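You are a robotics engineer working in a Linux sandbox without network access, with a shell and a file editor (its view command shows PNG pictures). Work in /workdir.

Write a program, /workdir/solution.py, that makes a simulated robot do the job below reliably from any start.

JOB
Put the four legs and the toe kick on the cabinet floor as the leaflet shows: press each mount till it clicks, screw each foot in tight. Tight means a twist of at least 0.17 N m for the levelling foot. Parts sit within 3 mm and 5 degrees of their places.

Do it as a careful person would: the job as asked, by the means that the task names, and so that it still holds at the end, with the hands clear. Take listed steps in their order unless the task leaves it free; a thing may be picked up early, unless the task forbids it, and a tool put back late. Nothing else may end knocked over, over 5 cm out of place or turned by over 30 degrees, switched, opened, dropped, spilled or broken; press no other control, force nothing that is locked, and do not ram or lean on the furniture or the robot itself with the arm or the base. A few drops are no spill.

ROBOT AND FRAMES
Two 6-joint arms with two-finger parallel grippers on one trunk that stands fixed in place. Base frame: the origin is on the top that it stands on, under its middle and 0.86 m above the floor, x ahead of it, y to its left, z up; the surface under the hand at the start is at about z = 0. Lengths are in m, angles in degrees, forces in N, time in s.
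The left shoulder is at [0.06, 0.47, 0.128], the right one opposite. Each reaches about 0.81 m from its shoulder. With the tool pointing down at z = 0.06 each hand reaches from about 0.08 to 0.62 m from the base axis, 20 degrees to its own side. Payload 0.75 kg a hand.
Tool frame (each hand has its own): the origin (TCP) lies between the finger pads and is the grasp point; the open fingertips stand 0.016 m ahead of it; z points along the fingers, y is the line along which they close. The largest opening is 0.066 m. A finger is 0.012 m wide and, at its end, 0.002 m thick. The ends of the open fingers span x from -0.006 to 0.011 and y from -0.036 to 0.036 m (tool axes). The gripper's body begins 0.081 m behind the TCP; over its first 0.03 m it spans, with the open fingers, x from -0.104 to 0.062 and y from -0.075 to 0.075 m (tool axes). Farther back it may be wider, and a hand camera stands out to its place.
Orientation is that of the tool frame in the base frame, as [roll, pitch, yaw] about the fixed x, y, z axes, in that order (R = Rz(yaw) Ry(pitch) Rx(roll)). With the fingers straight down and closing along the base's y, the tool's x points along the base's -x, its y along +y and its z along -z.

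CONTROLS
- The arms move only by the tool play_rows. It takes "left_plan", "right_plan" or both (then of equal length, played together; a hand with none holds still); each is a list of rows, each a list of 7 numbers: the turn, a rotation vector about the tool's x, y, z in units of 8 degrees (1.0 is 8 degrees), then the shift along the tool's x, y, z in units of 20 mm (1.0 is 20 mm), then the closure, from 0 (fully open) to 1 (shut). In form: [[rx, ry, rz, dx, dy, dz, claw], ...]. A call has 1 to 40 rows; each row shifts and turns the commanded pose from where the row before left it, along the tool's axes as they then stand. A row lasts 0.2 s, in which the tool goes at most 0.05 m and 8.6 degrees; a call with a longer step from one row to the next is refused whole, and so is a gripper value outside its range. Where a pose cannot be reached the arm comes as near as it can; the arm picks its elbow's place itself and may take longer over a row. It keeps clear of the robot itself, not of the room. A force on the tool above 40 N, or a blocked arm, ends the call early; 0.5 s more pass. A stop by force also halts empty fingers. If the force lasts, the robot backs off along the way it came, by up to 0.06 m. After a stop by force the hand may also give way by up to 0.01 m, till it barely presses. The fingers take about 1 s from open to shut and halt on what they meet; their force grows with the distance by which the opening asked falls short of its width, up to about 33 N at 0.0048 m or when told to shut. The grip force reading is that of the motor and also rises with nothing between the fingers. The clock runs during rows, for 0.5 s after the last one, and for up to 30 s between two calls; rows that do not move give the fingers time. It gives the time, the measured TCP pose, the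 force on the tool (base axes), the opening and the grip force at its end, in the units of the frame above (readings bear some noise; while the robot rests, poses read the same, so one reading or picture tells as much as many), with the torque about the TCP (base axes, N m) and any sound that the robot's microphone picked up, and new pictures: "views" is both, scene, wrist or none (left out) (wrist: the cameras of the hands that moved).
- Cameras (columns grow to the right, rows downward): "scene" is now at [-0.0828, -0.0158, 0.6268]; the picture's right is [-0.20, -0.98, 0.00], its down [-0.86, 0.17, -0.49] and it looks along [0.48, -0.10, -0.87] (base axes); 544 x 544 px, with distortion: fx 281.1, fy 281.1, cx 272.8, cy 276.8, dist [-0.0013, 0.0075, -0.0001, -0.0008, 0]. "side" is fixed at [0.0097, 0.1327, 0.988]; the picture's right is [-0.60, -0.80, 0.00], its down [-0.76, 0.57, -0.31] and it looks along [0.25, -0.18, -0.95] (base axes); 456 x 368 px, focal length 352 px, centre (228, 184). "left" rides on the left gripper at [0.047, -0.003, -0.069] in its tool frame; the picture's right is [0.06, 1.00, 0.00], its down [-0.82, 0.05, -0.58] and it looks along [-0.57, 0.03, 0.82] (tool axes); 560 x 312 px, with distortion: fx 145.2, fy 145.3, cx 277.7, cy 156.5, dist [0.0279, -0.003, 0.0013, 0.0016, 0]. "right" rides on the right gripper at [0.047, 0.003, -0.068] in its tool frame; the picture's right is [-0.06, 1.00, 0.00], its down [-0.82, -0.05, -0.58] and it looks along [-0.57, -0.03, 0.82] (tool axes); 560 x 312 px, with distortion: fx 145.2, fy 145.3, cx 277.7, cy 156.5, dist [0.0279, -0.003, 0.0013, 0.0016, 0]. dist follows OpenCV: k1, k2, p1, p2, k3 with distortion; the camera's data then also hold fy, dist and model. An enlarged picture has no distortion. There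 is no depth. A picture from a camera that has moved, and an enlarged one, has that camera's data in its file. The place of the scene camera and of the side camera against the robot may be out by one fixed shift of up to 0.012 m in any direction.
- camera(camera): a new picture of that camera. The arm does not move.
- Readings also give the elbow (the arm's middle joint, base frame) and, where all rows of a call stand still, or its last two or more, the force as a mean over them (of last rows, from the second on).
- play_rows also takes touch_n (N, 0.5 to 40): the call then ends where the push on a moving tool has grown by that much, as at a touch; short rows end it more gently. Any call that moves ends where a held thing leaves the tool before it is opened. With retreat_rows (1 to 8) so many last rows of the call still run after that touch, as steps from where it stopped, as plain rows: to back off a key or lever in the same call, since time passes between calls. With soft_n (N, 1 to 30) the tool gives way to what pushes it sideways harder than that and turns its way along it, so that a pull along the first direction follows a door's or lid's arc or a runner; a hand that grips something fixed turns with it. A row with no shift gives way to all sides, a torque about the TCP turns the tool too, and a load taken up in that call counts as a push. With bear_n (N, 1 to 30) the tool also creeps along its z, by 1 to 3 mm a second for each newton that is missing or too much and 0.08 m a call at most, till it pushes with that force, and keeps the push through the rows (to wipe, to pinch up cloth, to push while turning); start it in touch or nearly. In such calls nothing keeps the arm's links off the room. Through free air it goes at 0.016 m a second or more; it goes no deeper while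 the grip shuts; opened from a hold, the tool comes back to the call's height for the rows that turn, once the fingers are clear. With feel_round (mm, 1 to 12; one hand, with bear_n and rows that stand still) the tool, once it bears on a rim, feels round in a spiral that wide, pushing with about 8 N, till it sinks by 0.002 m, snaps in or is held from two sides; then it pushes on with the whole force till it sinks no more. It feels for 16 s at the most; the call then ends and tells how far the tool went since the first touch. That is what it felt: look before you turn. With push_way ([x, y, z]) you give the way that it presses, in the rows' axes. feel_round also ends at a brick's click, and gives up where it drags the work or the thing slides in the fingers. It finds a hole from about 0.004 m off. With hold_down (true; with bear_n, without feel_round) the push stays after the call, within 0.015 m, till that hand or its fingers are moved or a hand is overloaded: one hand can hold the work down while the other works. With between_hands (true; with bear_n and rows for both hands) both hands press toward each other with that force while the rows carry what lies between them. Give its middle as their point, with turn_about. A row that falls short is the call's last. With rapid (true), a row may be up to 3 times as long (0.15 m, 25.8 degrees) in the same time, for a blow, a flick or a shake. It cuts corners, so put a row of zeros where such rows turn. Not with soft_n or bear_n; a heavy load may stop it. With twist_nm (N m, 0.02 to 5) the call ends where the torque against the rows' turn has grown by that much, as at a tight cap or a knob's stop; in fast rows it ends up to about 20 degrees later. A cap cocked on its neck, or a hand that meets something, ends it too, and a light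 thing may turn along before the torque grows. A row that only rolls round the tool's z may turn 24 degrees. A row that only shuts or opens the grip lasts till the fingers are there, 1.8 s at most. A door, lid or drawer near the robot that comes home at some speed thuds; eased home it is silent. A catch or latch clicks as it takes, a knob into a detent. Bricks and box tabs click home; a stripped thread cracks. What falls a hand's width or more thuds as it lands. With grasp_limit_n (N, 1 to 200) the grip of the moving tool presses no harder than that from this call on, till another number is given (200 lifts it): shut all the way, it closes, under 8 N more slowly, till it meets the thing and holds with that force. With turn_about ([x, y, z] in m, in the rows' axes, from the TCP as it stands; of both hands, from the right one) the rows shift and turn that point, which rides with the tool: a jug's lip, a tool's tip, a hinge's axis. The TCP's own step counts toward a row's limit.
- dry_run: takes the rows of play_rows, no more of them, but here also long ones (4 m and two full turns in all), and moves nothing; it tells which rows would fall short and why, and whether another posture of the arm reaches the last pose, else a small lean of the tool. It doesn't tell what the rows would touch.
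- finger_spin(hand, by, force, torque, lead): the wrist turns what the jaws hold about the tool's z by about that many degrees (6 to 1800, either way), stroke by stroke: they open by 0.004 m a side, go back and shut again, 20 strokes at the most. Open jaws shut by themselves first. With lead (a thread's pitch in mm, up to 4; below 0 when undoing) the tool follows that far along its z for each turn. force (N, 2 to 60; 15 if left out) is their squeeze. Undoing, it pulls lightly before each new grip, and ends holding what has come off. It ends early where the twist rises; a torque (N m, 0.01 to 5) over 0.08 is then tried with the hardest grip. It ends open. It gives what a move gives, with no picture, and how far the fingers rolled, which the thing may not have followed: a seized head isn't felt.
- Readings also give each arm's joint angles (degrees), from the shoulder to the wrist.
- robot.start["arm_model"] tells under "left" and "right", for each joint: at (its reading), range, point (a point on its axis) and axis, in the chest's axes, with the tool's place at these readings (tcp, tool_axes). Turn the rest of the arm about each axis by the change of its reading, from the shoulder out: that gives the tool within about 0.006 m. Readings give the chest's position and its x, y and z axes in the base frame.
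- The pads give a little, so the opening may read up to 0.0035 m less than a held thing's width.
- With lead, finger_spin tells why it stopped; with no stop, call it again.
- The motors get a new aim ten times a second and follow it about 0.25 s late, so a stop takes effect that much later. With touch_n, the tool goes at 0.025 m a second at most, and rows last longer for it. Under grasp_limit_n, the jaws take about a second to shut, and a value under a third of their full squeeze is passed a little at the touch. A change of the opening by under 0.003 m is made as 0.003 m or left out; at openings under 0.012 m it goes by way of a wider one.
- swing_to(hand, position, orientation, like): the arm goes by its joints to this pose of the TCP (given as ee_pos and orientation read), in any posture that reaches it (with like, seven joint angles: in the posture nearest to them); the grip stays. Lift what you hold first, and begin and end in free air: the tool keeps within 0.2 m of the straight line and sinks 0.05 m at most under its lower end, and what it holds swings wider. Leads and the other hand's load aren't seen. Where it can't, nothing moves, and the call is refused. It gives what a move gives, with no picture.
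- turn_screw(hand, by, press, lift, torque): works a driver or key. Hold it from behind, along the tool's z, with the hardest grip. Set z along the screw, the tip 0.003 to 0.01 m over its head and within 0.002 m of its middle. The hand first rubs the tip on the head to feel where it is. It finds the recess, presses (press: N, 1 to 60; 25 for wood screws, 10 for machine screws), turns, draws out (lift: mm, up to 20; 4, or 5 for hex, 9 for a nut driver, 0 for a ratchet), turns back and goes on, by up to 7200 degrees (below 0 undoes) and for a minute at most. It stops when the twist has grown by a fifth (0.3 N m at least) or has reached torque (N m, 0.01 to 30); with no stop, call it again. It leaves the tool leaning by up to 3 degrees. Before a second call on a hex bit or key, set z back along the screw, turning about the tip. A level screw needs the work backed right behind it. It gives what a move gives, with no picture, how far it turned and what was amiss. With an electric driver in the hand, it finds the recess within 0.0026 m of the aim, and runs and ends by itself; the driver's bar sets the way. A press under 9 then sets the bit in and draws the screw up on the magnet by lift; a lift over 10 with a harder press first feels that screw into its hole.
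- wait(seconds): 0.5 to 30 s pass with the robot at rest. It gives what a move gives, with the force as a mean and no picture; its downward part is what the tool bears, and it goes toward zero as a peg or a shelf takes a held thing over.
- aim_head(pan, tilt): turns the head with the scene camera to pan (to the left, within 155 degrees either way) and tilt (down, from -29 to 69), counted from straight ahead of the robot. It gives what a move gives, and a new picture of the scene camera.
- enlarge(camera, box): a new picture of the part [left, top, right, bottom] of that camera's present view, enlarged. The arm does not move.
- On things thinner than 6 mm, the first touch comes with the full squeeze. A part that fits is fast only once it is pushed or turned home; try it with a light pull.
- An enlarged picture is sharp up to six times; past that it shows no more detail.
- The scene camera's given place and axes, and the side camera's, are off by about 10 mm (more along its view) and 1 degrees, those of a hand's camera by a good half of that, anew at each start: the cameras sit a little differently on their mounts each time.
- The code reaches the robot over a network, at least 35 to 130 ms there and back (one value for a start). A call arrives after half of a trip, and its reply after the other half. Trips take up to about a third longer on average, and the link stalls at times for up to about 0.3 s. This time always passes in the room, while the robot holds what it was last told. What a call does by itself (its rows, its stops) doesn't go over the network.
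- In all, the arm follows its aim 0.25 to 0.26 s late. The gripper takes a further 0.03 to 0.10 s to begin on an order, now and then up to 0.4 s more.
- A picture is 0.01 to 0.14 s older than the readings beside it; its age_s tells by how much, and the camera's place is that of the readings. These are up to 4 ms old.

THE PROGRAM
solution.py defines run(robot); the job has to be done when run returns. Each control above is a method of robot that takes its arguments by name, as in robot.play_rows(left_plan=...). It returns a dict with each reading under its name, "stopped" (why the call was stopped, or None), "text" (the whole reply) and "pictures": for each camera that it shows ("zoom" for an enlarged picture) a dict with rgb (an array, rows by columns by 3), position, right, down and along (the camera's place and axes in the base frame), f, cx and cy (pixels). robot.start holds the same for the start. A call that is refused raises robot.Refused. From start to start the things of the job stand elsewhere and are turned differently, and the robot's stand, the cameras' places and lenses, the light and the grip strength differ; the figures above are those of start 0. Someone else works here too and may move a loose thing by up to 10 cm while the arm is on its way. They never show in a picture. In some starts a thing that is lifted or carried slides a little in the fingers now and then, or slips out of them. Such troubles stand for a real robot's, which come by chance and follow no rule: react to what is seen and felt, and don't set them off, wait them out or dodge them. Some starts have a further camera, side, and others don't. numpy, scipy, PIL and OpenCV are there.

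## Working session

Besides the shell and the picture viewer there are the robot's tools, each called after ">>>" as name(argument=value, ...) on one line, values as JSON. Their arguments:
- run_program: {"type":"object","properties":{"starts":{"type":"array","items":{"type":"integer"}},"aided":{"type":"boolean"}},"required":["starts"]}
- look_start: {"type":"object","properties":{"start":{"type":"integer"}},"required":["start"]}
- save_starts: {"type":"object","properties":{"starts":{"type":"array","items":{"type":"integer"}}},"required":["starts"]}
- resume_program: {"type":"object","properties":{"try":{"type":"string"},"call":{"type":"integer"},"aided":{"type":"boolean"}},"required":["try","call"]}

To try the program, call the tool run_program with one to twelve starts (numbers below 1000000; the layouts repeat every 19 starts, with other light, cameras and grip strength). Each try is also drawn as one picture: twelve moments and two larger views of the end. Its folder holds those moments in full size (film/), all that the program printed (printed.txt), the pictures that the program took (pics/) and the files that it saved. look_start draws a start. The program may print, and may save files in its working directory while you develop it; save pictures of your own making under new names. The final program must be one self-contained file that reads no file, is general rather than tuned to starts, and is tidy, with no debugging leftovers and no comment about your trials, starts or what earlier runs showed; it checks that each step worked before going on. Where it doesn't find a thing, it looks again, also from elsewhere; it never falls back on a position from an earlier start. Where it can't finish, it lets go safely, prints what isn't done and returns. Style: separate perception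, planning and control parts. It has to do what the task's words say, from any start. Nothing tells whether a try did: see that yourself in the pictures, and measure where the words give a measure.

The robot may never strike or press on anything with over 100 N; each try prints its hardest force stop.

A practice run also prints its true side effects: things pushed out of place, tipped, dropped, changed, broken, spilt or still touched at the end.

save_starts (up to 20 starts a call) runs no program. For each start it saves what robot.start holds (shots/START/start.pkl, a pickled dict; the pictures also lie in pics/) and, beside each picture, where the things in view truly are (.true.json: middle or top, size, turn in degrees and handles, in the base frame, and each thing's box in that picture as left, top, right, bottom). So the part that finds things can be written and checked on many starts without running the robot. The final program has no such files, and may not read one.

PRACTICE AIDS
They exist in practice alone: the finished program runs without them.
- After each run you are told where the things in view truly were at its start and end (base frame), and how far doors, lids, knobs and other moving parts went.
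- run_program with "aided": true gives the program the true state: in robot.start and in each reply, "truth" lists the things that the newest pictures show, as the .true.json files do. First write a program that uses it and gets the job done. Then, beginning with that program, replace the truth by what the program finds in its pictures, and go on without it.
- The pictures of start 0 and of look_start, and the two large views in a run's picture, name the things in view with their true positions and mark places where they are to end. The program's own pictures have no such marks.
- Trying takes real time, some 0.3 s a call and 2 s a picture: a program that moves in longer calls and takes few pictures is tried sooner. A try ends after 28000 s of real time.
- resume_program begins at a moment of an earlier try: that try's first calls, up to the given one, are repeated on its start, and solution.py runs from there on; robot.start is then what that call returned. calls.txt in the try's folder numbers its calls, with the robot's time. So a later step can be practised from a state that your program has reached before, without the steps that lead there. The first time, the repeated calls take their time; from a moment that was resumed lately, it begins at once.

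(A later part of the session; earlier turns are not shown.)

```bash
cd /workdir && cat src/60_planning.py
```

```text
# ----------------------------------------------------------------------------
# Planning
# ----------------------------------------------------------------------------

Move = namedtuple('Move', 'cost side pose opening aim', defaults=(np.inf, None, None, None, None))
SPINS = [frame(rot_z(a)) for a in rad(np.arange(0, 360, 15))]
# Angles by which the tool may lean on a part, and the heights at which the pads then touch it.
HOLDS = {MOUNT: ((0, 30, 60, 90), (0.007, 0.0115, 0.0148, 0.016)),
         TUBE: ((0, 170), (0.021, 0.021)),
         KICK: ((0, 50), (0.026, 0.026)),
         FOOT: ((0, 90, 130, 150), (0.011, 0.01, 0.004, 0.004))}
REGRASP_COST = 3.5
HOLE_REACH, OVERHANG = 0.548, 0.01
# The room round its own shoulder that an arm keeps its hand out of.
PEDESTAL = Ring(0.112, -0.2, 0.06)
HAND_POINTS = hand_points(FULL_GAP)


def cheapest(moves):
    return min(moves, key=lambda move: move.cost, default=Move())


def grasp(shape, lean):
    """The tool's pose on a part; it leans about the line along which the fingers close."""
    across = (KICK.FACE + KICK.BACK) / 2 if shape is KICK else 0
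    return backed(frame(rot_y(np.pi + rad(lean)), [0, across, np.interp(abs(lean), *HOLDS[shape])]), PAD)


def grasps(shape):
    """All grasps of a part, each with its cost, the straightest first."""
    most = HOLDS[shape][0][-1]
    for lean in sorted(range(-most, most + 1, 10), key=abs):
        for roll in (SPINS[0], SPINS[12]) if shape is KICK else SPINS[:1]:
            yield min(abs(lean) / 40, 1.5), grasp(shape, lean) @ roll


def spins(shape):
    return SPINS[:1] if shape is KICK else SPINS


def clearance(points, obstacles, enough=0.03):
    """The least distance from each set of points (last but one axis) to the obstacles."""
    flat = points.reshape(-1, 3)
    room = np.full(len(flat), enough)
    for body in obstacles:
        near = ((flat - body.place) ** 2).sum(1) < (body.shape.radius + enough) ** 2
        if near.any():
            room[near] = np.minimum(room[near], body.distance(flat[near]))
    return room.reshape(points.shape[:-1]).min(-1)


def carried(poses, points):
    """The points as they lie with each of the poses."""
    poses = np.asarray(poses)
    return points @ np.swapaxes(poses[..., :3, :3], -1, -2) + poses[..., None, :3, 3]


def arc(start, goal, bump, count):
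    """A joint path that eases in and out, while the shoulder lifts the arm by the bump on the way."""
    share = np.arange(1, count + 1) / count
    path = start + np.outer(share ** 2 * (3 - 2 * share), goal - start)
    path[:, 1] -= bump * np.sin(np.pi * share)
    return path


def pointing_down(place, yaw=0.0):
    return frame(rot_z(yaw) @ rot_y(np.pi), place)


class Planner:
    """Chooses arms, grasps, paths and places from what is known about the table.

    It shuns moves like those that have failed, and with each failure accepts a little less room for the fingers."""

    def __init__(self, table, arms):
        self.table, self.arms = table, arms
        self.failed = []

    def strain(self, side, pose):
        """How awkward a pose is for an arm; infinite if it cannot take it."""
        joints = self.arms[side].model.joints(pose)
        if joints is None:
            return np.inf
        _, _, elbow, twist, bend, roll = abs(deg(joints))
        if elbow < 25 or twist > 80 or deg(joints[4]) < 14 or bend > 120 or roll > 166:
            return np.inf
        if elbow > 135 and PEDESTAL.distance(apply(pose, HAND_POINTS) - self.arms[side].model.shoulder).min() < 0:
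            return np.inf
        return (max(0, 55 - elbow) / 40 + max(0, 30 - bend) / 20 + max(0, roll - 130) / 80 + (twist / 70) ** 2
                + 0.08 * abs(joints - self.arms[side].joints).sum())

    def caution(self, side, pose):
        """A cost for being like the moves that have failed."""
        return sum(np.exp(-(norm(pose[:3, 3] - move.pose[:3, 3]) / 0.05) ** 2)
                   * (0.4 + 1.2 * (move.side == side) * (pose[:3, 1] @ move.pose[:3, 1]) ** 4
                      * np.exp(-(angle_between(pose[:3, 2], move.pose[:3, 2]) / 20) ** 2))
                   for move in self.failed if move.side)

    def reach(self, side, place):
        model = self.arms[side].model
        return norm((place - model.shoulder - model.shift)[..., :2], axis=-1)

    def best_pose(self, side, poses, width, rise, obstacles, steepest=62):
        """The best of the tool poses at which to grip or let go of a thing of that width.

        The hand has to get there along its fingers, and straight down from the height rise."""
        poses = np.array([pose for pose in poses if tilt_of(pose) > 180 - steepest])
        costs = np.array([self.strain(side, pose) + 0.8 * ((180 - tilt_of(pose)) / 45) ** 2 for pose in poses])
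        if not np.isfinite(costs).any():
            return Move()
        poses, costs = poses[np.isfinite(costs)], costs[np.isfinite(costs)]
        ways = [[pose, backed(pose, 0.015), backed(pose, 0.035), raised(pose, rise / 2), raised(pose, rise)]
                for pose in poses]
        costs += [0.5 * max(self.strain(side, way[2]), self.strain(side, way[4])) + self.caution(side, way[0])
                  for way in ways]
        moves = []
        for spare, extra, least in ((0.022, 0, 0.002), (0.011, 0.8, 0.002), (0.007, 3, -0.001 * min(1 + len(self.failed), 4))):
            opening = min(width + spare, FULL_GAP)
            room = clearance(carried(ways, hand_points(opening)), obstacles).min(1)
            totals = costs + extra + np.where(room < least, np.inf, 3 * (1 - np.minimum(room / 0.016, 1)) ** 2)
            moves.append(Move(totals.min(), side, poses[totals.argmin()], opening))
            if cheapest(moves).cost < costs.min() + (0.8 if not extra else 3):
                break
        return cheapest(moves)

    def seat_for(self, side, held, seats):
        """The best way to put a held part into one of the seats."""
        fitting, obstacles, back = FITTINGS[held.shape], self.table.everything, inverse(held.pose)
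        return cheapest(self.best_pose(side, [self.table.target(seat) @ spin @ back for spin in spins(held.shape)],
                                       fitting.width, fitting.travel + 0.014, obstacles, 54)._replace(aim=seat)
                        for seat in seats)

    def stands(self, shape, seats, but=None):
        """Free places to set a part down, from where it can go to one of the seats, or else that are out of the way.

        Each is a cost and the poses in which the part may rest there."""
        table, stands = self.table, []
        things = [body for body in table.assembly[1:] + table.loose if body is not but] + self.panel_track()
        helpers = [side for side in SIDES
                   if any(self.reach(side, table.mouths(seat).mean(0)) < HOLE_REACH + 0.03 for seat in seats)]
        for ground in table.grounds[0 if seats else 1:2]:
            steps = (np.linspace(-half, half, int(half / 0.0175) * 2 + 1) for half in ground.shape.HALF - 0.04)
            for place in apply(ground.pose, lattice(*steps, [0])):
                reach = min((self.reach(side, place) for side in helpers), default=0)
                for tilt in FITTINGS[shape].rests if reach < 0.54 else ():
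                    count = 12 if tilt or shape is KICK else 1
                    poses = [frame(rot_z(yaw_of(ground.pose) + 2 * np.pi * k / count) @ rot_y(rad(tilt)), place)
                             for k in range(count)]
                    poses = np.array([raised(pose, place[2] - apply(pose, shape.points)[:, 2].min()) for pose in poses])
                    points = carried(poses, shape.points[::5])
                    room = clearance(points, things, 0.05)
                    points[..., 2] = np.maximum(points[..., 2], place[2] + 0.008)
                    free = (room > 0.012) & (clearance(points, table.everything[-3:] + [table.panel]) > 0.0075)
                    if free.any():
                        cost = tilt / 40 + max(0, reach - 0.44) * 10 + (0.05 - room[free].min()) * 30
                        stands.append((cost, poses[free]))
        return sorted(stands, key=lambda stand: stand[0])

    def stand_for(self, side, held, stands):
        """The best way to set a held part down."""
        best, back, tried = Move(), inverse(held.pose), 0
        for cost, rests in stands:
            poses = [rest @ spin @ back for rest in rests for spin in spins(held.shape)[::1 if len(rests) == 1 else 6]]
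            if cost > best.cost - 0.5 or tried == 10:
                break
            if self.reach(side, rests[0][:3, 3]) < 0.56 and max(map(tilt_of, poses)) > 125:
                move = self.best_pose(side, poses, FITTINGS[held.shape].width, 0.05, self.table.everything, 55)
                best, tried = cheapest([best, move._replace(cost=move.cost + cost)]), tried + 1
        return best

    def pick(self, bodies, seats):
        """The best grasp of one of the bodies: to fit it at once, or else to set it down and take it anew."""
        shape, best = bodies[0].shape, Move()
        for extra in (0, REGRASP_COST) if seats else (REGRASP_COST,):
            stands = self.stands(shape, seats, bodies[0] if len(bodies) == 1 else None) if 0 < extra < best.cost - 2 else []
            for cost, hold in grasps(shape) if stands or not extra else ():
                held = Body(shape, inverse(hold))
                for side in SIDES if cost + extra < best.cost - 0.3 else ():
                    move = cheapest(self.best_pose(
                        side, [body.pose @ spin @ hold for spin in spins(shape)],
                        FITTINGS[shape].width, 0.035, [other for other in self.table.everything if other is not body]
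                    )._replace(aim=(body, held)) for body in bodies if self.reach(side, body.place) < 0.8)
                    if move.cost + cost + extra < best.cost:
                        then = self.stand_for(side, held, stands) if extra else self.seat_for(side, held, seats)
                        best = cheapest([best, move._replace(cost=move.cost + cost + extra + then.cost)])
        return best

    def put(self, side, seats):
        """The best way to get rid of the part in a hand: aim is its seat, or None where it is set down."""
        held = self.table.held[side]
        move = self.seat_for(side, held, seats)
        if move.cost > REGRASP_COST + 1:
            aside = self.stand_for(side, held, self.stands(held.shape, seats))
            move = cheapest([move, aside._replace(cost=aside.cost + REGRASP_COST)])
        return move

    def from_above(self, seat, hold, width):
        """The best way to bring the upright tool to a placed part; hold is its pose in the part's frame."""
        body = self.table.part(seat)
        place = apply(body.pose, hold[:3, 3])
        yaws = yaw_of(body.pose) + rad([0, 180] if seat.shape is KICK else np.arange(0, 360, 15))
        others = [other for other in self.table.everything if not other.same(body)]
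        return cheapest(self.best_pose(side, [pointing_down(place, yaw) for yaw in yaws], width, 0.02, others)
                        for side in SIDES)

    def stroke(self, seat):
        """The arm to screw a foot in, the wrist's angle at which to begin a stroke, and the stroke's length."""
        body = self.table.part(seat)
        place = body.place + grasp(FOOT, 0)[:3, 3]
        others = [other for other in self.table.everything if not other.same(body)]
        rolls, options = np.arange(-165, 166, 15), []
        for side, arm in self.arms.items():
            joints = self.upright(side, raised(frame(None, place), 0.015)[:3, 3], 0)
            if joints is not None:
                poses = [shifted(arm.model.pose(np.r_[joints[:5], rad(roll)]), -0.018 * UP) for roll in rolls]
                free = np.r_[0, clearance(carried(poses, HAND_POINTS), others) > 0.004, 0]
                for first, end in np.flatnonzero(np.diff(free)).reshape(-1, 2):
                    options.append((end - first - 20 * self.reach(side, place), side, rolls[first], rolls[end - 1]))
        if not options:
            raise Trouble('no arm can turn the foot')
        _, side, first, last = max(options)
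        return side, rad(first), last - first

    def upright(self, side, place, roll):
        """The joints that point the tool down at a place with the wrist at the given roll, or None."""
        model = self.arms[side].model
        joints = model.joints(pointing_down(place, np.arctan2(*(place - model.shoulder)[1::-1])))
        return None if joints is None else np.r_[joints[:5], roll]

    def on_foot(self, side, seat, roll):
        """The tool's pose to turn a foot, with the wrist at the given roll."""
        joints = self.upright(side, self.table.part(seat).place + grasp(FOOT, 0)[:3, 3], roll)
        if joints is None:
            raise Trouble('the foot is out of reach')
        return self.arms[side].model.pose(joints)

    def firm_way(self, side, seat):
        """The level way, rather toward the panel's middle, in which an arm is stiffest at a seat."""
        place = self.table.part(seat).place
        way = unit((place - self.arms[side].model.shoulder) * [1, 1, 0])
        return way if way @ (self.table.panel.place - place) > 0 else -way

    def way_out(self, side, start, body):
        """A joint path that twists a stuck part to and fro as it rises.

        One that is pinched between the board's rim and a holder is also rolled along the rim."""
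        board, others = self.table.board.pose, [other for other in self.table.everything if other is not body]
        x, y, _ = apply(inverse(board), body.place)
        past = min((x - along for along, across, _ in BOARD.HOLDERS if abs(y) > across + 0.017 > 0.25), key=abs, default=0)
        path, angle, step = [], 0, 7
        for share in np.linspace(0, 1, 79):
            place = body.place + 0.03 * min(2 * share, 1) * np.sign(past) * board[:3, 0] + 0.022 * share * UP
            for step in (step, -step, 0):
                pose = frame(rot_z(rad(angle + step)), place) @ shifted(start, -body.place)
                if abs(angle + step) < 60 and np.isfinite(self.strain(side, pose)) and clearance(
                        apply(raised(pose, 0.008), hand_points(self.arms[side].gap)), others) > 0.002:
                    break
            if not step:
                break
            angle += step
            path.append(self.arms[side].model.joints(pose))
        return path

    def hover(self, side, pose, opening):
        """Where to look from before going on to a pose."""
        for way in (0.08, 0.06, 0.045):
            room = clearance(apply(backed(pose, way), hand_points(opening)), self.table.everything)
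            if room > 0.01 and np.isfinite(self.strain(side, backed(pose, way))):
                return backed(pose, way)
        return backed(pose, 0.035)

    def lookout(self, side, pose, seat):
        """A pose near the given one from which the hand camera sees past the held part to the seat's mouth."""
        arm, held = self.arms[side], self.table.held[side]
        if seat.shape is KICK:
            return raised(pose, FITTINGS[KICK].travel + 0.03)
        rim = self.table.mouths(seat) + circle(0.01 if seat.shape is MOUNT else 0.017, 0.001, 12)[0]
        points = np.r_[hand_points(arm.gap), held.points[::4]]
        level = [unit(way - way[2] * UP) for way in pose[:3, :2].T]
        best = -np.inf, raised(pose, FITTINGS[seat.shape].travel + 0.014)
        for back, aside, up in lattice([0, 0.02, 0.035, 0.05, 0.065], [0, -0.04, 0.04], [0.018, 0.035, 0.06]):
            place = shifted(pose, -back * level[0] + aside * level[1] + (FITTINGS[seat.shape].travel + up) * UP)
            eye = place @ arm.model.camera
            local = apply(inverse(eye), rim)
            seen = ((abs(local[:, :2]) < local[:, 2:] * [1.5, 0.98]).all(1)
                    & ~hidden(rim, eye[:3, 3], [held.moved(place), Body(gripper(arm.gap), place)]
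                              + self.table.assembly[1:] + self.table.loose))
            merit = seen.mean() - 3 * norm([back, aside, up])
            if merit > best[0] and np.isfinite(self.strain(side, place)) and clearance(
                    apply(place, points), self.table.everything) > 0.012:
                best = merit, place
        return best[1]

    def end_view(self, body):
        """The best way to look at one end of a round part from above."""
        moves, others = [], [other for other in self.table.everything if other is not body]
        for side, arm in self.arms.items():
            for end, out, yaw in lattice([1, -1], [0.75, 0.3, -0.1], rad(np.arange(0, 360, 30))):
                way = end * body.axis
                face, sight = body.place + body.shape.half * way, unit(UP + out * unit(way * [1, 1, 0]))
                turn = pointing_down([0, 0, 0], yaw)[:3, :3]
                turn = aligning(turn @ unit(np.array([-0.55, 0, 1])), -sight) @ turn
                pose = frame(turn, face + 0.19 * sight - turn @ arm.model.camera[:3, 3])
                if (way @ sight > 0.45 and tilt_of(pose) > 135 and not hidden(face[None], face + 0.19 * sight, others)
                        and clearance(apply(pose, HAND_POINTS), others) > 0.012):
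                    moves.append(Move(self.strain(side, pose) + self.caution(side, pose)
                                      + 2 * abs(way @ sight - 0.85), side, pose))
        return cheapest(moves)

    def bump(self, side, goal):
        """The least lift of the shoulder that keeps the hand and its load clear on the way to a posture."""
        arm = self.arms[side]
        if self.table.panel is None:
            return 0.0
        points = hand_points(max(arm.gap, FULL_GAP * (1 - arm.claw)))
        if side in self.table.held:
            points = np.r_[points, self.table.held[side].points[::4]]
        share = np.arange(21) / 20
        way = norm(arm.model.pose(goal)[:3, 3] - arm.pose[:3, 3])
        shortfalls = {}
        for bump in (0, 0.04, 0.1, 0.18, 0.28, 0.4):
            poses = [arm.model.pose(joints) for joints in (arm.joints, *arc(arm.joints, goal, bump, 20))]
            room = clearance(carried(poses, points), self.table.everything)
            wanted = np.minimum(room[0] - 0.002 + 0.15 * way * share, room[-1] - 0.002 + 0.15 * way * (1 - share))
            shortfalls[bump] = (np.minimum(wanted, 0.025) - room).max()
            if shortfalls[bump] <= 0:
                break
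        return min(shortfalls, key=shortfalls.get)

    def parked(self, side):
        return self.arms[side].model.read_joints(pointing_down([0.24, -0.42 * SIDES[side], 0.28], rad(16) * SIDES[side]))

    def panel_views(self, side):
        """Postures, as different as can be, from which a hand camera sees the panel."""
        model, middle, sign = self.arms[side].model, self.table.panel.place, SIDES[side]
        outward = unit((middle - model.shoulder) * [1, 1, 0])
        for spin, pitch, roll, z in ((0, 0, 0, 0.21), (80, 0, 0, 0.17), (70, 22, -18, 0.17), (0, 32, 0, 0.16),
                                     (-70, 22, 18, 0.17), (-85, 0, 0, 0.17), (-20, -18, 0, 0.19)):
            turn = (rot_z(np.arctan2(outward[1], outward[0])) @ rot_y(-rad(pitch)) @ rot([rad(roll), 0, 0])
                    @ rot_y(np.pi) @ rot_z(rad(spin * sign)))
            look = turn @ [-0.2, 0, 1]
            place = middle + look / look[2] * (z + 0.069 - PANEL_Z) - turn @ model.camera[:3, 3]
            place = np.array([np.clip(place[0], 0.15, 0.4), place[1], z])
            for nearer in np.arange(0, 0.4, 0.01):
                pose = frame(turn, place - nearer * outward)
                joints = model.joints(pose)
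                if joints is not None and joints[2] > rad(35) and clearance(
                        apply(pose, HAND_POINTS), self.table.everything) > 0.022:
                    yield joints
                    break

    def table_views(self, side):
        """Poses from which a hand camera sees its side of the board."""
        for x, y, yaw in ((0.36, 0.16, 180), (0.2, 0.2, 90), (0.3, 0.25, 0)):
            pose = pointing_down([x, -y * SIDES[side], 0.27], rad(yaw + 45) * SIDES[side])
            if np.isfinite(self.strain(side, pose)):
                yield pose

    def margins(self, holes):
        """By how much each hole is near enough to the board to bear a push, and within an arm's reach."""
        inside = BOARD.HALF - abs(apply(inverse(self.table.board.pose), holes)[..., :2])
        return np.minimum(inside.min(-1) + OVERHANG, HOLE_REACH - np.min([self.reach(side, holes) for side in SIDES], 0))

    def panel_shift(self):
        """A short shift of the panel after which all holes can be worked at, or None if none is needed or will do."""
        table = self.table
        holes = apply(table.panel.pose, PANEL.HOLES)
        margin = self.margins(holes).min()
        if margin > 0.005:
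            return None
        spots = lattice(*(np.arange(-half, half, 0.004) for half in BOARD.HALF), [0.006])
        posts = np.concatenate([apply(table.board.pose, spots[BOARD.distance(spots) < 0.001])]
                               + [body.points for body in table.loose if body.shape is KICK])
        posts[:, 2] = PANEL_Z - 0.009
        shifts = lattice(*[np.arange(-0.2, 0.2, 0.002)] * 2, [0])
        margins = self.margins(holes + shifts[:, None]).min(1)
        merits = np.minimum(margins, 0.025) - 0.1 * norm(shifts, axis=1)
        for k in np.argsort(-merits):
            if margins[k] > max(0, margin + 0.006) and all(
                    table.panel.distance(posts - share * shifts[k]).min() > 0.004 * share for share in (1, 0.7, 0.4)):
                return shifts[k]
        return None

    def panel_track(self):
        """The room that the panel needs to be shifted."""
        shift = self.panel_shift()
        if shift is None:
            return []
        room = Shape('track', [Block.box([*-PANEL.HALF - 0.012, -0.02], [*PANEL.HALF + 0.012, 0.2])])
        return [Body(room, shifted(self.table.panel.pose, shift * share)) for share in (0.4, 0.8, 1.1)]
```

```bash
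cd /workdir && cat src/40_edges.py && cat devrun.py | head -150
```

```text
# ----------------------------------------------------------------------------
# Perception: pictures and fitting shapes to their edges
# ----------------------------------------------------------------------------

def camera_pose(data):
    u, _, v = np.linalg.svd(np.column_stack([data['right'], data['down'], data['along']]))
    return frame(u @ v, data['position'])


class Picture:
    """A picture without distortion and the pose that it was taken from."""

    def __init__(self, data, pose=None):
        self.rgb = np.asarray(data['rgb'])
        self.smooth = cv2.GaussianBlur(self.rgb.astype(np.float32), (0, 0), 0.9)
        self.size = np.array(self.rgb.shape[1::-1])
        self.focal = data['f']
        self.centre = np.array([data['cx'], data['cy']]) - 0.5
        self.pose = camera_pose(data) if pose is None else pose
        self.grain = max(0.3, 0.55 * np.percentile(norm(np.diff(self.smooth[::4, ::2], axis=1), axis=2), 35))

    @property
    def eye(self):
        return self.pose[:3, 3]

    def local(self, points):
        return (points - self.eye) @ self.pose[:3, :3]

    def project(self, points):
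        local = self.local(points)
        return self.centre + self.focal * local[..., :2] / np.maximum(local[..., 2:], 1e-3)

    def holds(self, pixels, margin=3):
        return ((pixels > margin) & (pixels < self.size - 1 - margin)).all(-1)

    def rays(self, pixels):
        flat = (np.asarray(pixels, float) - self.centre) / self.focal
        return np.concatenate([flat, np.ones(flat.shape[:-1] + (1,))], -1) @ self.pose[:3, :3].T

    def on_level(self, pixels, z):
        rays = self.rays(pixels)
        return self.eye + rays * (z - self.eye[2]) / rays[..., 2:]

    def colours(self, pixels):
        grid = pixels.reshape(len(pixels), -1, 2).astype(np.float32)
        found = cv2.remap(self.smooth, grid, None, cv2.INTER_LINEAR, borderMode=cv2.BORDER_REPLICATE)
        return found.reshape(pixels.shape[:-1] + (3,))

    def edges_near(self, points, tangents, signs, reach, length):
        """Finds the edge next to each point, within reach pixels, and how far it stands out of the grain.

        A sign of 1 asks for an edge that is darker to the left of the tangent."""
        pixels = self.project(points)
        along = unit(self.project(points + 1e-4 * tangents) - pixels)
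        across = np.c_[-along[:, 1], along[:, 0]]
        steps, spans = np.arange(-reach - 2, reach + 3), np.linspace(-length, length, 3 if length < 2 else 5)
        profile = self.colours(pixels[:, None, None] + steps[None, :, None, None] * across[:, None, None]
                               + spans[None, None, :, None] * along[:, None, None]).mean(2)
        slope = (profile[:, 2:] - profile[:, :-2]) / 2
        strength = np.where(slope.sum(2) * signs[:, None] < 0, 0, norm(slope, axis=2))
        contrast = strength / np.sqrt(profile[:, 1:-1].mean(2) + 8)
        before, here, after = contrast[:, :-2], contrast[:, 1:-1], contrast[:, 2:]
        offsets = steps[2:-2] + 0.5 * (before - after) / np.minimum(before - 2 * here + after, -1e-6)
        merit = np.where((here >= before) & (here > after),
                         np.sqrt(here) * np.exp(-0.5 * (offsets / (0.8 * reach + 0.5)) ** 2), 0)
        rows, best = np.arange(len(points)), merit.argmax(1)
        found = merit[rows, best] > 0
        return (pixels + across * np.where(found, offsets[rows, best], 0)[:, None], across,
                strength[rows, best + 1] * found / self.grain)


def stitch(wide, tiles, focal):
    """Joins enlarged pictures into one, each brought to the brightness of the wide picture."""
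    corners = np.array([(np.array([u, v]) - tile.centre) * focal / tile.focal
                        for tile in tiles for u, v in ((0, 0), tile.size - 1)])
    centre, size = -corners.min(0), np.ptp(corners, axis=0).astype(int)

    def resampled(picture, values, border):
        scale = focal / picture.focal
        warp = np.c_[scale * np.eye(2), centre - scale * picture.centre]
        return cv2.warpAffine(values, warp, tuple(int(n) for n in size), borderMode=border)

    coarse = resampled(wide, wide.rgb.astype(np.float32), cv2.BORDER_REPLICATE)
    total, weights = coarse * 1e-4, np.full(coarse.shape[:2], 1e-4, np.float32)
    for tile in tiles:
        fine = resampled(tile, tile.rgb.astype(np.float32), cv2.BORDER_REPLICATE)
        ramps = [np.minimum(np.arange(n), np.arange(n)[::-1]).clip(0, 20) / 20 for n in tile.size[::-1]]
        weight = resampled(tile, np.outer(*ramps).astype(np.float32), cv2.BORDER_CONSTANT)
        fair = (weight > 0.5) & (fine.max(2) < 240) & (coarse.min(2) > 25) & (fine.min(2) > 25)
        gain = np.median(coarse[fair] / fine[fair], 0) if fair.sum() > 100 else 1
        total += fine * gain * weight[..., None]
        weights += weight
    rgb = (total / weights[..., None]).clip(0, 255).astype(np.uint8)
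    return Picture({'rgb': rgb, 'f': focal, 'cx': centre[0] + 0.5, 'cy': centre[1] + 0.5}, wide.pose)


TRUST = 0.1
Guess = namedtuple('Guess', 'pose spread')
Fit = namedtuple('Fit', 'pose share count')


def guess(pose, shifts, turns, pivot=None):
    """A pose that may be off by shifts along, and turns (degrees) about, the axes of a pivot."""
    pivot = frame(None, pose[:3, 3]) if pivot is None else pivot
    axes, lever, turns = pivot[:3, :3], pose[:3, 3] - pivot[:3, 3], rad(turns)
    return Guess(pose, np.block([[axes * shifts, np.cross(axes.T, lever).T * turns], [np.zeros((3, 3)), axes * turns]]))


def find_edges(shape, pose, picture, reach, occluders):
    """Pairs the edge points of a shape that are in sight with edges of the picture, within a reach in metres.

    Signs of less than one are only hints for a wide search."""
    points, tangents, signs = shape.edges(apply(inverse(pose), picture.eye))
    signs = signs if reach > 0.002 else np.trunc(signs)
    world = apply(pose, points)
    seen = picture.holds(picture.project(world)) & (picture.local(world)[:, 2] > 0.02)
    seen[seen] = ~hidden(world[seen], picture.eye, occluders)
    if seen.sum() < 3:
        return None
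    world, tangents = world[seen], tangents[seen] @ pose[:3, :3].T
    scale = picture.focal / np.median(picture.local(world)[:, 2])
    pixels, across, strength = picture.edges_near(
        world, tangents, signs[seen], int(np.clip(reach * scale, 2, 60)), np.clip(0.0012 * scale, 1.5, 4))
    breadth = norm(np.cross(tangents, unit(world - picture.eye)), axis=1)
    return picture, points[seen], pixels, across, breadth, np.clip((strength - 1.6) / 3, 0, 1), max(0.25 * reach * scale, 0.35)


def fit_pose(shape, prior, pictures, reaches, occluders=(), start=None):
    """Moves a shape from a guess until its edges lie on those in the pictures, sought within each reach in turn."""
    pose, firmness = prior.pose if start is None else start, np.linalg.inv(prior.spread @ prior.spread.T)
    for reach in reaches:
        matches = list(filter(None, (find_edges(shape, pose, picture, reach, occluders) for picture in pictures)))
        if not matches:
            return Fit(prior.pose, 0.0, 0)
        for _ in range(4):
            normal, pull = firmness, -firmness @ difference(pose, prior.pose)
            count = sought = 0
            for picture, points, pixels, across, breadth, weight, sigma in matches:
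                world = apply(pose, points)
                local = picture.local(world)
                miss = ((picture.project(world) - pixels) * across).sum(1) / sigma
                gradient = np.c_[across, -(across * local[:, :2]).sum(1) / local[:, 2]]
                gradient = gradient @ picture.pose[:3, :3].T * picture.focal / (local[:, 2:] * sigma)
                jacobian = np.c_[gradient, np.cross(world - pose[:3, 3], gradient)]
                trust = TRUST * breadth * weight / (1 + (miss / 1.5) ** 2) ** 2
                normal = normal + jacobian.T @ (jacobian * trust[:, None])
                pull = pull - jacobian.T @ (trust * miss)
                count, sought = count + breadth @ ((abs(miss) < 2.5) & (weight > 0.3)), sought + breadth.sum()
            pose = twisted(pose, np.linalg.solve(normal, pull))
    return Fit(pose, count / sought, count)


def locate(shape, guesses, pictures, occluders, tries, reaches=(0.005, 0.003, 0.0015, 0.0008)):
    """The best of several fits that begin scattered round the guesses."""
    occluders = [body for body in occluders if any(
        body.hides(apply(guesses[0].pose, shape.points), picture.eye).any() for picture in pictures)]
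    scatter = np.random.default_rng(0).normal(size=(tries, 6))
    scatter[0] = 0
    best, best_merit = Fit(guesses[0].pose, 0.0, 0), 0
    for k, draw in enumerate(scatter):
        for prior in guesses:
            fit = fit_pose(shape, prior, pictures, reaches, occluders, twisted(prior.pose, prior.spread @ draw))
            surprise = norm(np.linalg.solve(prior.spread, difference(fit.pose, prior.pose)))
            merit = fit.share * fit.count ** 0.5 * np.exp(-0.004 * surprise ** 2)
            if merit > best_merit:
                best, best_merit = fit, merit
        if best.share > 0.92 - 0.015 * k:
            break
    return best


def hunt(shape, poses, pictures, occluders):
    """The best fit to be found from rough poses: round after round, the best few are shaken and fitted again."""
    random, fits = np.random.default_rng(0), []
    for k in range(10):
        fits += [fit_pose(shape, guess(pose, 0.012, 20), pictures, (0.008, 0.005, 0.003, 0.0015, 0.0008), occluders)
                 for pose in poses]
        fits.sort(key=lambda fit: -fit.share * fit.count ** 0.5)
        if fits[0].share > 0.9 - 0.03 * k:
            break
        poses = [twisted(fits[rank].pose, random.normal(size=6) * np.repeat([0.005, 0.25], 3))
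                 for rank in (0, 0, 1, 2, 4, 7, 11, 16) for _ in range(4)]
    return fits[0]


"""dev wrapper: logging, overlays, checkpoints. solution.py = 'from devrun import run'"""
import sys,os,time,pickle,glob,shutil,traceback,io,re
import core
from core import *
from dev import overlay
np.set_printoptions(suppress=True,precision=1,linewidth=250)
SHAPES={'PANEL':PANEL,'BOARD':BOARD,'KICK':KICK,'MOUNT':MOUNT,'TUBE':TUBE,'FOOT':FOOT,'NEIGHBOURS':NEIGHBOURS,'ROOM':ROOM}
class S: n=0; t=0; truth=None; f=None; depth=0; robot=None; job=None; stop=None
def log(*a):
    if S.f: print('%4d %6.1f'%(S.n,S.t),'  '*S.depth+' '.join(str(x) for x in a),file=S.f,flush=True)
class Proxy:
    def __init__(s,r): s.r=r; s.Refused=r.Refused; s.start=r.start
    def __getattr__(s,name):
        def call(**k):
            try: reply=getattr(s.r,name)(**k)
            except s.r.Refused as e: log('REFUSED',name,e); raise
            S.n+=1; S.t=reply.get('time',S.t)
            if reply.get('truth'): S.truth=reply['truth']
            return reply
        return call
class P(pickle.Pickler):
    def persistent_id(s,o):
        for k,v in SHAPES.items():
            if o is v: return k
        if isinstance(o,Proxy): return 'robot'
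        if S.robot is not None and o is S.robot.Refused: return 'refused'
    def reducer_override(s,o):
        if isinstance(o,Picture): return (mkpic,(cv2.imencode('.png',o.rgb)[1],o.focal,o.centre,o.pose))
        return NotImplemented
def mkpic(png,f,c,pose): return Picture(dict(rgb=cv2.imdecode(png,1),f=f,cx=c[0]+.5,cy=c[1]+.5),pose)
class U(pickle.Unpickler):
    def persistent_load(s,k): return S.robot if k=='robot' else (S.robot and S.robot.Refused) if k=='refused' else SHAPES[k]
def dump(o,f): 
    with open(f,'wb') as h: P(h).dump(o)
def load(f): return U(open(f,'rb')).load()
def mm(v): return np.round(np.asarray(v)*1000,1)
def desc(x):
    if isinstance(x,Arm): return x.side
    if isinstance(x,Seat): return '%s%d'%(x.shape.name,x.hole)
    if isinstance(x,Shape): return x.name
    if isinstance(x,Body): return '%s@%s/%d°'%(x.shape.name,mm(x.place).round(),tilt_of(x.pose))
    if isinstance(x,Move): return 'Move(%.1f %s %s %s %s)'%(x.cost,x.side,desc(x.pose),x.opening and round(x.opening*1000),desc(x.aim))
    if isinstance(x,np.ndarray) and x.shape==(4,4): return '%s/%d°/%d'%(mm(x[:3,3]),180-tilt_of(x),deg(yaw_of(x)))
    if isinstance(x,(list,tuple)): return '['+' '.join(desc(y) for y in x)+']'
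    if isinstance(x,float): return '%.4g'%x
    if isinstance(x,np.ndarray): return str(np.round(x,3).tolist())
    return '' if callable(x) else str(x)
def wrap(cls,name,after=None):
    f=getattr(cls,name)
    def g(s,*a,**k):
        log(name,*[desc(x) for x in a],k or ''); S.depth+=1; t=time.process_time()
        try: r=f(s,*a,**k)
        except Trouble as e: log('!! TROUBLE',e); raise
        finally: S.depth-=1
        if after: after(s,r,time.process_time()-t,*a)
        return r
    setattr(cls,name,g)
def truth_of(shape,pose):
    if not S.truth: return ''
    c=apply(pose,[0,.0145,0] if shape is KICK else [0,0,-.009] if shape is PANEL else [0,0,0])
    L=[t for t in S.truth if shape.name in t['name']]
    if not L: return ''
    t=min(L,key=lambda t:norm(c-t['centre'])); return 'TRUE %s tilt %s yaw %s err %s'%(mm(t['centre']),t['tilt'],t['yaw'],mm(c-t['centre']))
_locate=core.locate
def locate(shape,guesses,pictures,occluders,tries,*a):
    t=time.process_time(); fit=_locate(shape,guesses,pictures,occluders,tries,*a); pose,share=fit[:2]; g=guesses[0].pose; d=difference(pose,g); who=sys._getframe(1).f_code.co_name.replace('look_','')
    log('  LOC',who,shape.name,'share %.2f/%d'%fit[1:],'at',mm(pose[:3,3]),'tilt %.1f'%tilt_of(pose),'d',mm(d[:3]),'%.1f°'%angle_between(pose[:3,2],g[:3,2]),'cpu %.1f'%(time.process_time()-t),truth_of(shape,pose))
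    tag='ov/%04d_%s'%(S.n,shape.name.split()[-1])
    if who not in('calibrate','lacks','panel_in'): dump(dict(shape=shape,guesses=guesses,pictures=pictures,who=who,occluders=[b for b in occluders],tries=tries,more=a,pose=pose,share=share,truth=S.truth),tag+'.pkl')
    return fit
_hunt=core.hunt
def hunt(shape,poses,pictures,occluders):
    t=time.process_time(); fit=_hunt(shape,poses,pictures,occluders); pose=fit.pose
    log('  HUNT',shape.name,'share %.2f/%d'%fit[1:],'at',mm(pose[:3,3]),'tilt %.1f'%tilt_of(pose),'d',mm(pose[:3,3]-poses[0][:3,3]),'cpu %.1f'%(time.process_time()-t),truth_of(shape,pose))
    dump(dict(shape=shape,guesses=poses,pictures=pictures,who='hunt',occluders=list(occluders),pose=pose,share=fit.share,truth=S.truth),'ov/%04d_%s.pkl'%(S.n,shape.name)); return fit
def install():
    core.locate=locate; core.hunt=hunt
    for n in 'take_stock calibrate pick straighten work_loose line_up deliver set_down insert check_seat press_home twist_home grip_placed screw_in shift_panel back_off leave let_go close_in withdraw'.split():
        if hasattr(Job,n): wrap(Job,n)
    for n in 'pick put from_above stroke end_view'.split():
        f=getattr(Planner,n)
        def g(s,*a,f=f,n=n):
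            t=time.process_time(); r=f(s,*a); log('  plan',n,desc(r),'cpu %.1f'%(time.process_time()-t)); return r
        setattr(Planner,n,g)
    for n in 'press relax push grip approach wriggle'.split(): wrap(Arm,n)
    play=Arm.play
    def p(s,rows,**o):
        r=play(s,rows,**o); T=s.pose
        log('  .',s.side[0],len(rows),mm(T[:3,3]),'%.1f°'%(180-tilt_of(T)),'q6 %.0f'%deg(s.joints[5]),'F',np.array(s.reading('ft_force')),'tz',s.reading('wrist_torque')[2],'gap %.1f'%(s.gap*1000),r['stopped'] or '',r.get('heard','') or '',*[k for k in r if 'out of reach' in k]); return r
    Arm.play=p
    cal=Kinematics.calibrate
    def c(s,sg):
        m=cal(s,sg); log('CAL miss',mm(m),'off',deg(s.offsets),'shift',mm(s.shift),'cam',mm(s.camera[:3,3])); return m
    Kinematics.calibrate=c
    srun=Search.run
    def sr(s,exp):
        t=time.process_time(); f=srun(s,exp); log('SEARCH cpu %.1f'%(time.process_time()-t),'panel',desc(s.table.panel.pose),truth_of(PANEL,s.table.panel.pose))
        for b in f: log('   ',desc(b),'q %.2f'%getattr(b,'quality',-1),truth_of(b.shape,b.pose))
        cv2.imwrite('ov/%04d_survey.jpg'%S.n,overlay(s.picture,f+s.known+s.table.grounds[:2],scale=1,gamma=.8)[...,::-1]); dump(dict(picture=s.picture,table=s.table,expected=exp,truth=S.truth),'ov/%04d_survey.pkl'%S.n); return f
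    Search.run=sr
    lk=Overview.lacks
    def lacks(s,body,things):
        others=[t for t in things if not t.same(body)]; fit=fit_pose(body.shape,guess(body.pose,.002,2),[s.picture],(.003,.002,.0015),others)
        r=lk(s,body,things); log('   SEAT',desc(body),'share %.2f'%fit.share,'colour %.2f sight %.2f'%s.colour_share(Body(body.shape,fit.pose),others),'LACKS'*int(r)); return r
    Overview.lacks=lacks
    nx=Job.next_step
    def n(s,shape):
        log('== STEP',shape.name,'home',len(s.table.home),'placed',len(s.table.placed))
        R={h:a.reply for h,a in s.arms.items()}
        for a in s.arms.values(): a.reply={k:v for k,v in a.reply.items() if k not in('pictures',)}
        dump(dict(job=s,n=S.n,t=S.t,shape=shape),'ck/%04d.pkl'%S.n)
        if S.stop and S.stop(s,shape): raise KeyboardInterrupt
        return nx(s,shape)
    Job.next_step=n
def run(robot,stop=None):
    os.makedirs('ov',exist_ok=True); os.makedirs('ck',exist_ok=True); shutil.copy('/workdir/core.py','core_used.py')
    S.f=open('log.txt','w'); S.robot=Proxy(robot); S.stop=stop; install(); S.t=robot.start['time']
    try:
        if S.t<.01: job=Job(S.robot)
        else:
            k=os.getcwd().split('_')[-1]; job=None
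            for f in sorted(glob.glob('/workdir/runs/*_%s/log.txt'%k),reverse=True):
                for l in open(f):
                    if '== STEP' in l and -.16<S.t-float(l.split()[1])<.9 and job is None:
                        D=load(os.path.dirname(f)+'/ck/%04d.pkl'%int(l.split()[0]))
                        if all(norm(np.array(a.reading('ee_pos'))-robot.start[h+'_ee_pos'])<.03 for h,a in D['job'].arms.items()): job=D['job']; S.n=D['n']; log('resumed from',f,[mm(np.array(a.reading('ee_pos'))-robot.start[h+'_ee_pos']) for h,a in job.arms.items()])
            job.failures=Trouble,robot.Refused; job.fumbles=0
        S.job=job; job.run()
    except KeyboardInterrupt: print('dev stop')
    except Exception: log(traceback.format_exc()); print(traceback.format_exc()[-600:])
    log('END cpu %.0f'%time.process_time())
```

```bash
cd /workdir && sed -n 1,323p src/20_shapes.py | grep -n "class \|^[A-Z_, ]* = \|def " ; sed -n '/^class ToeKick/,/^class /p;/^class Board/,/^class /p;/^Fitting/,/^$/p;/^NEIGHBOURS/,/^$/p' src/20_shapes.py; cat t32.py
```

```text
5:MAT_Z, PANEL_Z = 0.014, 0.032
6:WHITE, BLUE, MAT, WOOD, DARK, GREY, PALE, BLACK = range(8)
9:class Ring:
12:    def __init__(self, radius, low, high, bore=0.0, centre=(0, 0)):
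16:    def distance(self, points):
22:    def hides(self, points, eye, skin=0.0002):
34:class Block:
37:    def __init__(self, normals, limits):
42:    def box(cls, low, high):
45:    def distance(self, points):
48:    def hides(self, points, eye, skin=0.0002):
55:class Shape:
58:    def __init__(self, name, pieces, lines=(), skin=None):
63:    def distance(self, points):
66:    def hides(self, points, eye):
69:    def contours(self, eye):
73:    def edges(self, eye):
80:    def spots(self, eye):
87:    def sketch(self, pose, eye):
93:class Body:
96:    def __init__(self, shape, pose):
100:    def place(self):
104:    def axis(self):
108:    def points(self):
111:    def same(self, other):
114:    def moved(self, motion):
117:    def distance(self, points):
120:    def hides(self, points, eye):
125:def hidden(points, eye, bodies):
129:def outline(half_x, half_y, z, count, centre=(0, 0)):
135:def rings(*sizes):
140:def lattice(xs, ys, zs):
144:class Panel(Shape):
147:    HALF = np.array([0.14, 0.12])
148:    STRIPE = (0.094, 0.110)
149:    HOLES = np.array([[0.1, 0.045, 0], [-0.1, 0.045, 0], [0.1, -0.08, 0], [-0.1, -0.08, 0]])
151:    def __init__(self):
158:    def contours(self, eye):
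167:    def plan(self, x, y):
174:class Board(Shape):
177:    HALF = np.array([0.17, 0.3])
178:    RIM = 0.006
179:    HOLDERS = ((-0.132, 0.197, 0.012), (-0.078, 0.258, 0.012), (0.084, 0.197, 0.022), (0.138, 0.258, 0.022))
181:    def __init__(self):
194:    def plan(self, x, y):
199:class Kick(Shape):
203:    CLIP = (0.0025, 0.0165)
205:    def __init__(self):
226:class Turned(Shape):
229:    def __init__(self, name, pieces, rims, skin, marks=()):
235:    def sketch(self, pose, eye):
239:    def contours(self, eye):
251:class Foot(Turned):
254:    RADIUS, TOP = 0.0252, 0.0147
256:    def __init__(self):
264:    def edges(self, eye):
271:PANEL, BOARD, KICK, FOOT = Panel(), Board(), Kick(), Foot()
272:MOUNT = Turned('mount',
277:TUBE = Turned('tube', [Ring(0.0148, -0.0393, 0.038), Ring(0.0148, 0.036, 0.0393, 0.0101)],
281:NEIGHBOURS = Shape('leaflet and door beside the board',
285:ROOM = Shape('table and mast', [Block([UP], [0]), Ring(0.045, 0, 0.02, centre=(0.03, 0)),
291:FITTINGS = {MOUNT: Fitting(4, 0.04, 0.009, 0.0105, (0, 27, 110)),
296:FULL_GAP, FINGERTIP, PAD = 0.066, 0.016, 0.011
299:def hand_points(gap):
314:def gripper(gap):
class Board(Shape):
    """The kit board: origin in the middle of its mat, x toward the leaflet."""

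    HALF = np.array([0.17, 0.3])
    RIM = 0.006
    HOLDERS = ((-0.132, 0.197, 0.012), (-0.078, 0.258, 0.012), (0.084, 0.197, 0.022), (0.138, 0.258, 0.022))

    def __init__(self):
        x, y = self.HALF
        pieces = [Block.box([-x, -y, -MAT_Z], [x, y, 0])]
        lines = [(*side, 1) for side in outline(x - 0.003, y - self.RIM, 0, 50)]
        for side in (-1, 1):
            middle = side * (y - self.RIM / 2)
            pieces.append(Block.box([-x, middle - self.RIM / 2, 0], [x, middle + self.RIM / 2, 0.022]))
            for along, across, height in self.HOLDERS:
                place = np.array([along, side * across, 0])
                pieces.append(Block.box(place - [0.017, 0.017, 0], place + [0.017, 0.017, height]))
                lines += outline(0.017, 0.017, height, 5, place[:2])
        super().__init__('board', pieces, lines)

    def plan(self, x, y):
        beyond = np.maximum(abs(x) - self.HALF[0], abs(y) - self.HALF[1])
        return {MAT: 1.0 * (beyond < 0) - (beyond > 0) * (beyond < 0.03), WOOD: -0.5 * (beyond < -0.01)}


class Kick(Shape):
NEIGHBOURS = Shape('leaflet and door beside the board',
                   [Block([[-1, 0, 0.727], [0, 1, 0], [0, -1, 0], [0, 0, 1], [1, 0, 0]],
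                          [-0.207, 0.25, 0.24, 0.255, 0.42]),
                    Block.box([-0.16, 0.358, -MAT_Z], [0.14, 0.83, 0.005])])
ROOM = Shape('table and mast', [Block([UP], [0]), Ring(0.045, 0, 0.02, centre=(0.03, 0)),
                                Ring(0.022, 0, 0.15, centre=(0.02, 0)), Ring(0.035, 0.15, 0.7, centre=(-0.01, 0))])

Fitting = namedtuple('Fitting', 'count width seat travel rests')
FITTINGS = {MOUNT: Fitting(4, 0.04, 0.009, 0.0105, (0, 27, 110)),
            TUBE: Fitting(4, 0.0296, 0.0462, 0.021, (0, 90)),
            KICK: Fitting(1, 0.012, 0.04, 0.043, (0,)),
            FOOT: Fitting(4, 0.0504, 0.082, 0.0195, (0, 50, 85))}
# The gripper's widest opening, and how far its fingertips and the middles of its pads lie ahead of the tool's origin.
FULL_GAP, FINGERTIP, PAD = 0.066, 0.016, 0.011

import sys,time,devrun,dev
from devrun import *
D=load(sys.argv[1]); S.truth=D['truth']; t=D['table']
T=[x for x in S.truth if 'kick' in x['name']][0]; P=[x for x in S.truth if 'panel' in x['name']][0]
off=t.panel.place-[0,0,.009]-P['centre']
ov=Overview(D['picture']); s=Search(ov,t)
R=rot_z(rad(T['yaw']))@rot([rad(T['tilt']),0,0]); pose=frame(R,T['centre']+off-R@[0,.0145,0])
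def show(pose,tag):
    f=fit_pose(KICK,guess(pose,[.02,.02,.006],17),[s.picture],(.003,.003,.002,.0015),s.known)
    b=s.judged(KICK,pose); print(tag,desc(b),'q %.2f'%b.quality,'share %.2f/%d'%f[1:],'col',np.round(ov.colour_share(b,s.known),2),'out %.2f'%ov.stands_out(b),'odds %.2f'%s.odds(b.place),'match',ov.match(KICK,b.pose,np.rint(ov.pixels(b.place))[None].astype(int)).round(2),truth_of(KICK,b.pose)); return b
b=show(pose,'true'); print('true pixel',ov.pixels(b.place))
sp,col=KICK.spots(apply(inverse(b.pose),s.picture.eye)); r=ov.look_up(col,ov.pixels(apply(b.pose,sp))); print({int(c):r[col==c].round(1).tolist() for c in set(col)})
t0=time.process_time(); q=ov.places(KICK,s.odds); print(len(q),[tuple(map(int,p)) for p in q[:14]],time.process_time()-t0)
for p in q[:6]:
    for g in ov.guesses(KICK,p): show(resting(KICK,g,s.picture.eye,t.grounds),str(p))
im=overlay(s.picture,[b],scale=1,gamma=.8); u,v=s.picture.project(b.place).astype(int); cut=lambda im:im[max(0,v-90):v+70,u-200:u+200,::-1]
cv2.imwrite('view/a.png',cv2.resize(np.r_[cut(im),cut(overlay(s.picture,[],scale=1,gamma=.6))],None,fx=3,fy=3,interpolation=cv2.INTER_CUBIC))
```

```bash
cd /workdir && sed -n 199,225p src/20_shapes.py; export OMP_NUM_THREADS=1; python build.py; python t32.py runs/039_start94/ov/0489_survey.pkl 2>&1 | cut -c1-200 | head -20
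```

```text
class Kick(Shape):
    """The toe kick: origin at half height between the clips' middles, y toward its board."""

    FACE, BACK, half = 0.031, 0.043, 0.04
    CLIP = (0.0025, 0.0165)

    def __init__(self):
        face, back, top = self.FACE, self.BACK, self.half
        pieces, lines, dark = [Block.box([-0.14, face, -top], [0.14, back, top])], [], []
        for y in (face, back):
            lines += [segment([-0.138, y, z], [0.138, y, z], 36) for z in (-top, top)]
            lines += [segment([x, y, -0.038], [x, y, 0.038], 10) for x in (-0.14, 0.14)]
        lines += [segment([x, face, top], [x, back, top], 4) for x in (-0.14, 0.14)]
        for x in (-0.1, 0.1):
            pieces += [Ring(0.0192, *self.CLIP, 0.0156, (x, 0)),
                       Block.box([x - 0.007, 0.018, self.CLIP[0]], [x + 0.007, face, self.CLIP[1]]),
                       Block.box([x - 0.018, face - 0.0035, -0.002], [x + 0.018, face, 0.021])]
            lines += [circle(r, z, 20, (x, 0), -0.7, np.pi + 0.7) for r in (0.0156, 0.0192) for z in self.CLIP]
            lines += [segment([x - 0.016, y, z], [x + 0.016, y, z], 8) for y, z in ((face, 0.021), (face - 0.0035, -0.002))]
            lines += [segment([x + u, face - 0.002, 0], [x + u, face - 0.002, 0.019], 6) for u in (-0.018, 0.018)]
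            dark.append(lattice(x + np.array([-0.012, 0, 0.012]), [face - 0.0035], [0.004, 0.018]))
        pale = np.r_[lattice([-0.13, -0.06, 0, 0.06, 0.13], [face, back], [-0.025, 0.01, 0.032]),
                     lattice([-0.11, -0.09, 0.09, 0.11], [back], [0, 0.008, 0.016])]
        white = lattice(np.linspace(-0.13, 0.13, 9), [(face + back) / 2], [top])
        super().__init__('toe kick', pieces, lines, {DARK: np.concatenate(dark), PALE: pale, WHITE: white})


true toe kick@[476.  92.  20.]/48° q 0.64 share 0.78/175 col [0.9 1. ] out 1.00 odds 1.00 match [0.9] TRUE [492.  71.  35.] tilt 48 yaw -87.0 err [-5.9 21.4 -3.7]
true pixel [370.2 101.6]
{0: [1.0, 1.0, 1.0, 1.0, 1.0, 1.0, 1.0, 1.0, 1.0], 4: [1.0, 0.8999999761581421, 1.0, 1.0, 1.0, 1.0], 6: [0.699999988079071, 1.0, 1.0, 1.0, 1.0, 1.0, 0.0, 1.0, 1.0, 0.5, 1.0, 1.0, 0.8999999761581421, 1
40 [(408, 46), (420, 46), (364, 48), (396, 48), (380, 44), (372, 54), (422, 54), (404, 54), (384, 52), (366, 62), (348, 50), (406, 64), (418, 38), (394, 68)] 9.017228267
[408  46] toe kick@[645.  13.  13.]/42° q 0.21 share 0.37/47 col [1. 1.] out 1.00 odds 0.79 match [0.6] TRUE [492.  71.  35.] tilt 48 yaw -87.0 err [141.9 -57.6 -12.6]
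[408  46] toe kick@[642.  15.  10.]/43° q 0.33 share 0.55/70 col [1. 1.] out 1.00 odds 0.80 match [0.7] TRUE [492.  71.  35.] tilt 48 yaw -87.0 err [139.9 -56.8 -14.7]
[408  46] toe kick@[631.  11.  15.]/47° q 0.25 share 0.42/53 col [1. 1.] out 1.00 odds 0.84 match [0.8] TRUE [492.  71.  35.] tilt 48 yaw -87.0 err [129.5 -59.4  -9.8]
[408  46] toe kick@[634.  19.  11.]/42° q 0.16 share 0.29/37 col [1. 1.] out 1.00 odds 0.83 match [0.7] TRUE [492.  71.  35.] tilt 48 yaw -87.0 err [131.2 -53.8 -14.2]
[420  46] toe kick@[605.  11.  23.]/44° q 0.23 share 0.35/44 col [1. 1.] out 1.00 odds 0.95 match [0.7] TRUE [492.  71.  35.] tilt 48 yaw -87.0 err [102.4 -58.7  -1.8]
[420  46] toe kick@[642.  15.  10.]/43° q 0.33 share 0.55/70 col [1. 1.] out 1.00 odds 0.80 match [0.7] TRUE [492.  71.  35.] tilt 48 yaw -87.0 err [139.5 -56.8 -14.5]
[420  46] toe kick@[630.  16.  17.]/45° q 0.29 share 0.48/60 col [1. 1.] out 1.00 odds 0.84 match [0.7] TRUE [492.  71.  35.] tilt 48 yaw -87.0 err [127.9 -54.1  -7.8]
[420  46] toe kick@[630.  18.  11.]/44° q 0.17 share 0.30/37 col [1. 1.] out 1.00 odds 0.84 match [0.7] TRUE [492.  71.  35.] tilt 48 yaw -87.0 err [127.7 -54.3 -14. ]
[364  48] toe kick@[630. 117.  10.]/42° q 0.46 share 0.69/88 col [1. 1.] out 1.00 odds 0.84 match [0.7] TRUE [492.  71.  35.] tilt 48 yaw -87.0 err [127.4  45.7 -15.2]
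[364  48] toe kick@[621. 126.  18.]/41° q 0.28 share 0.47/63 col [0.9 1. ] out 1.00 odds 0.88 match [0.7] TRUE [492.  71.  35.] tilt 48 yaw -87.0 err [118.   55.6  -6.9]
[364  48] toe kick@[618. 125.  12.]/48° q 0.22 share 0.38/48 col [0.9 1. ] out 1.00 odds 0.89 match [0.7] TRUE [492.  71.  35.] tilt 48 yaw -87.0 err [116.5  54.3 -11.7]
[364  48] toe kick@[608. 121.  18.]/47° q 0.24 share 0.38/48 col [1. 1.] out 1.00 odds 0.93 match [0.6] TRUE [492.  71.  35.] tilt 48 yaw -87.0 err [105.8  48.   -6.1]
[396  48] toe kick@[614.  61.  10.]/48° q 0.19 share 0.31/39 col [1. 1.] out 1.00 odds 0.91 match [0.6] TRUE [492.  71.  35.] tilt 48 yaw -87.0 err [112.2 -10.  -13.8]
[396  48] toe kick@[640.  42.  13.]/42° q 0.26 share 0.45/57 col [1. 1.] out 1.00 odds 0.81 match [0.6] TRUE [492.  71.  35.] tilt 48 yaw -87.0 err [137.  -30.3 -12.2]
[396  48] toe kick@[635.  64.  10.]/44° q 0.23 share 0.40/50 col [1. 1.] out 1.00 odds 0.82 match [0.6] TRUE [492.  71.  35.] tilt 48 yaw -87.0 err [132.7  -7.1 -14.6]
[396  48] toe kick@[620.  51.  19.]/43° q 0.23 share 0.38/48 col [1. 1.] out 1.00 odds 0.88 match [0.7] TRUE [492.  71.  35.] tilt 48 yaw -87.0 err [117.5 -20.   -5.9]
```

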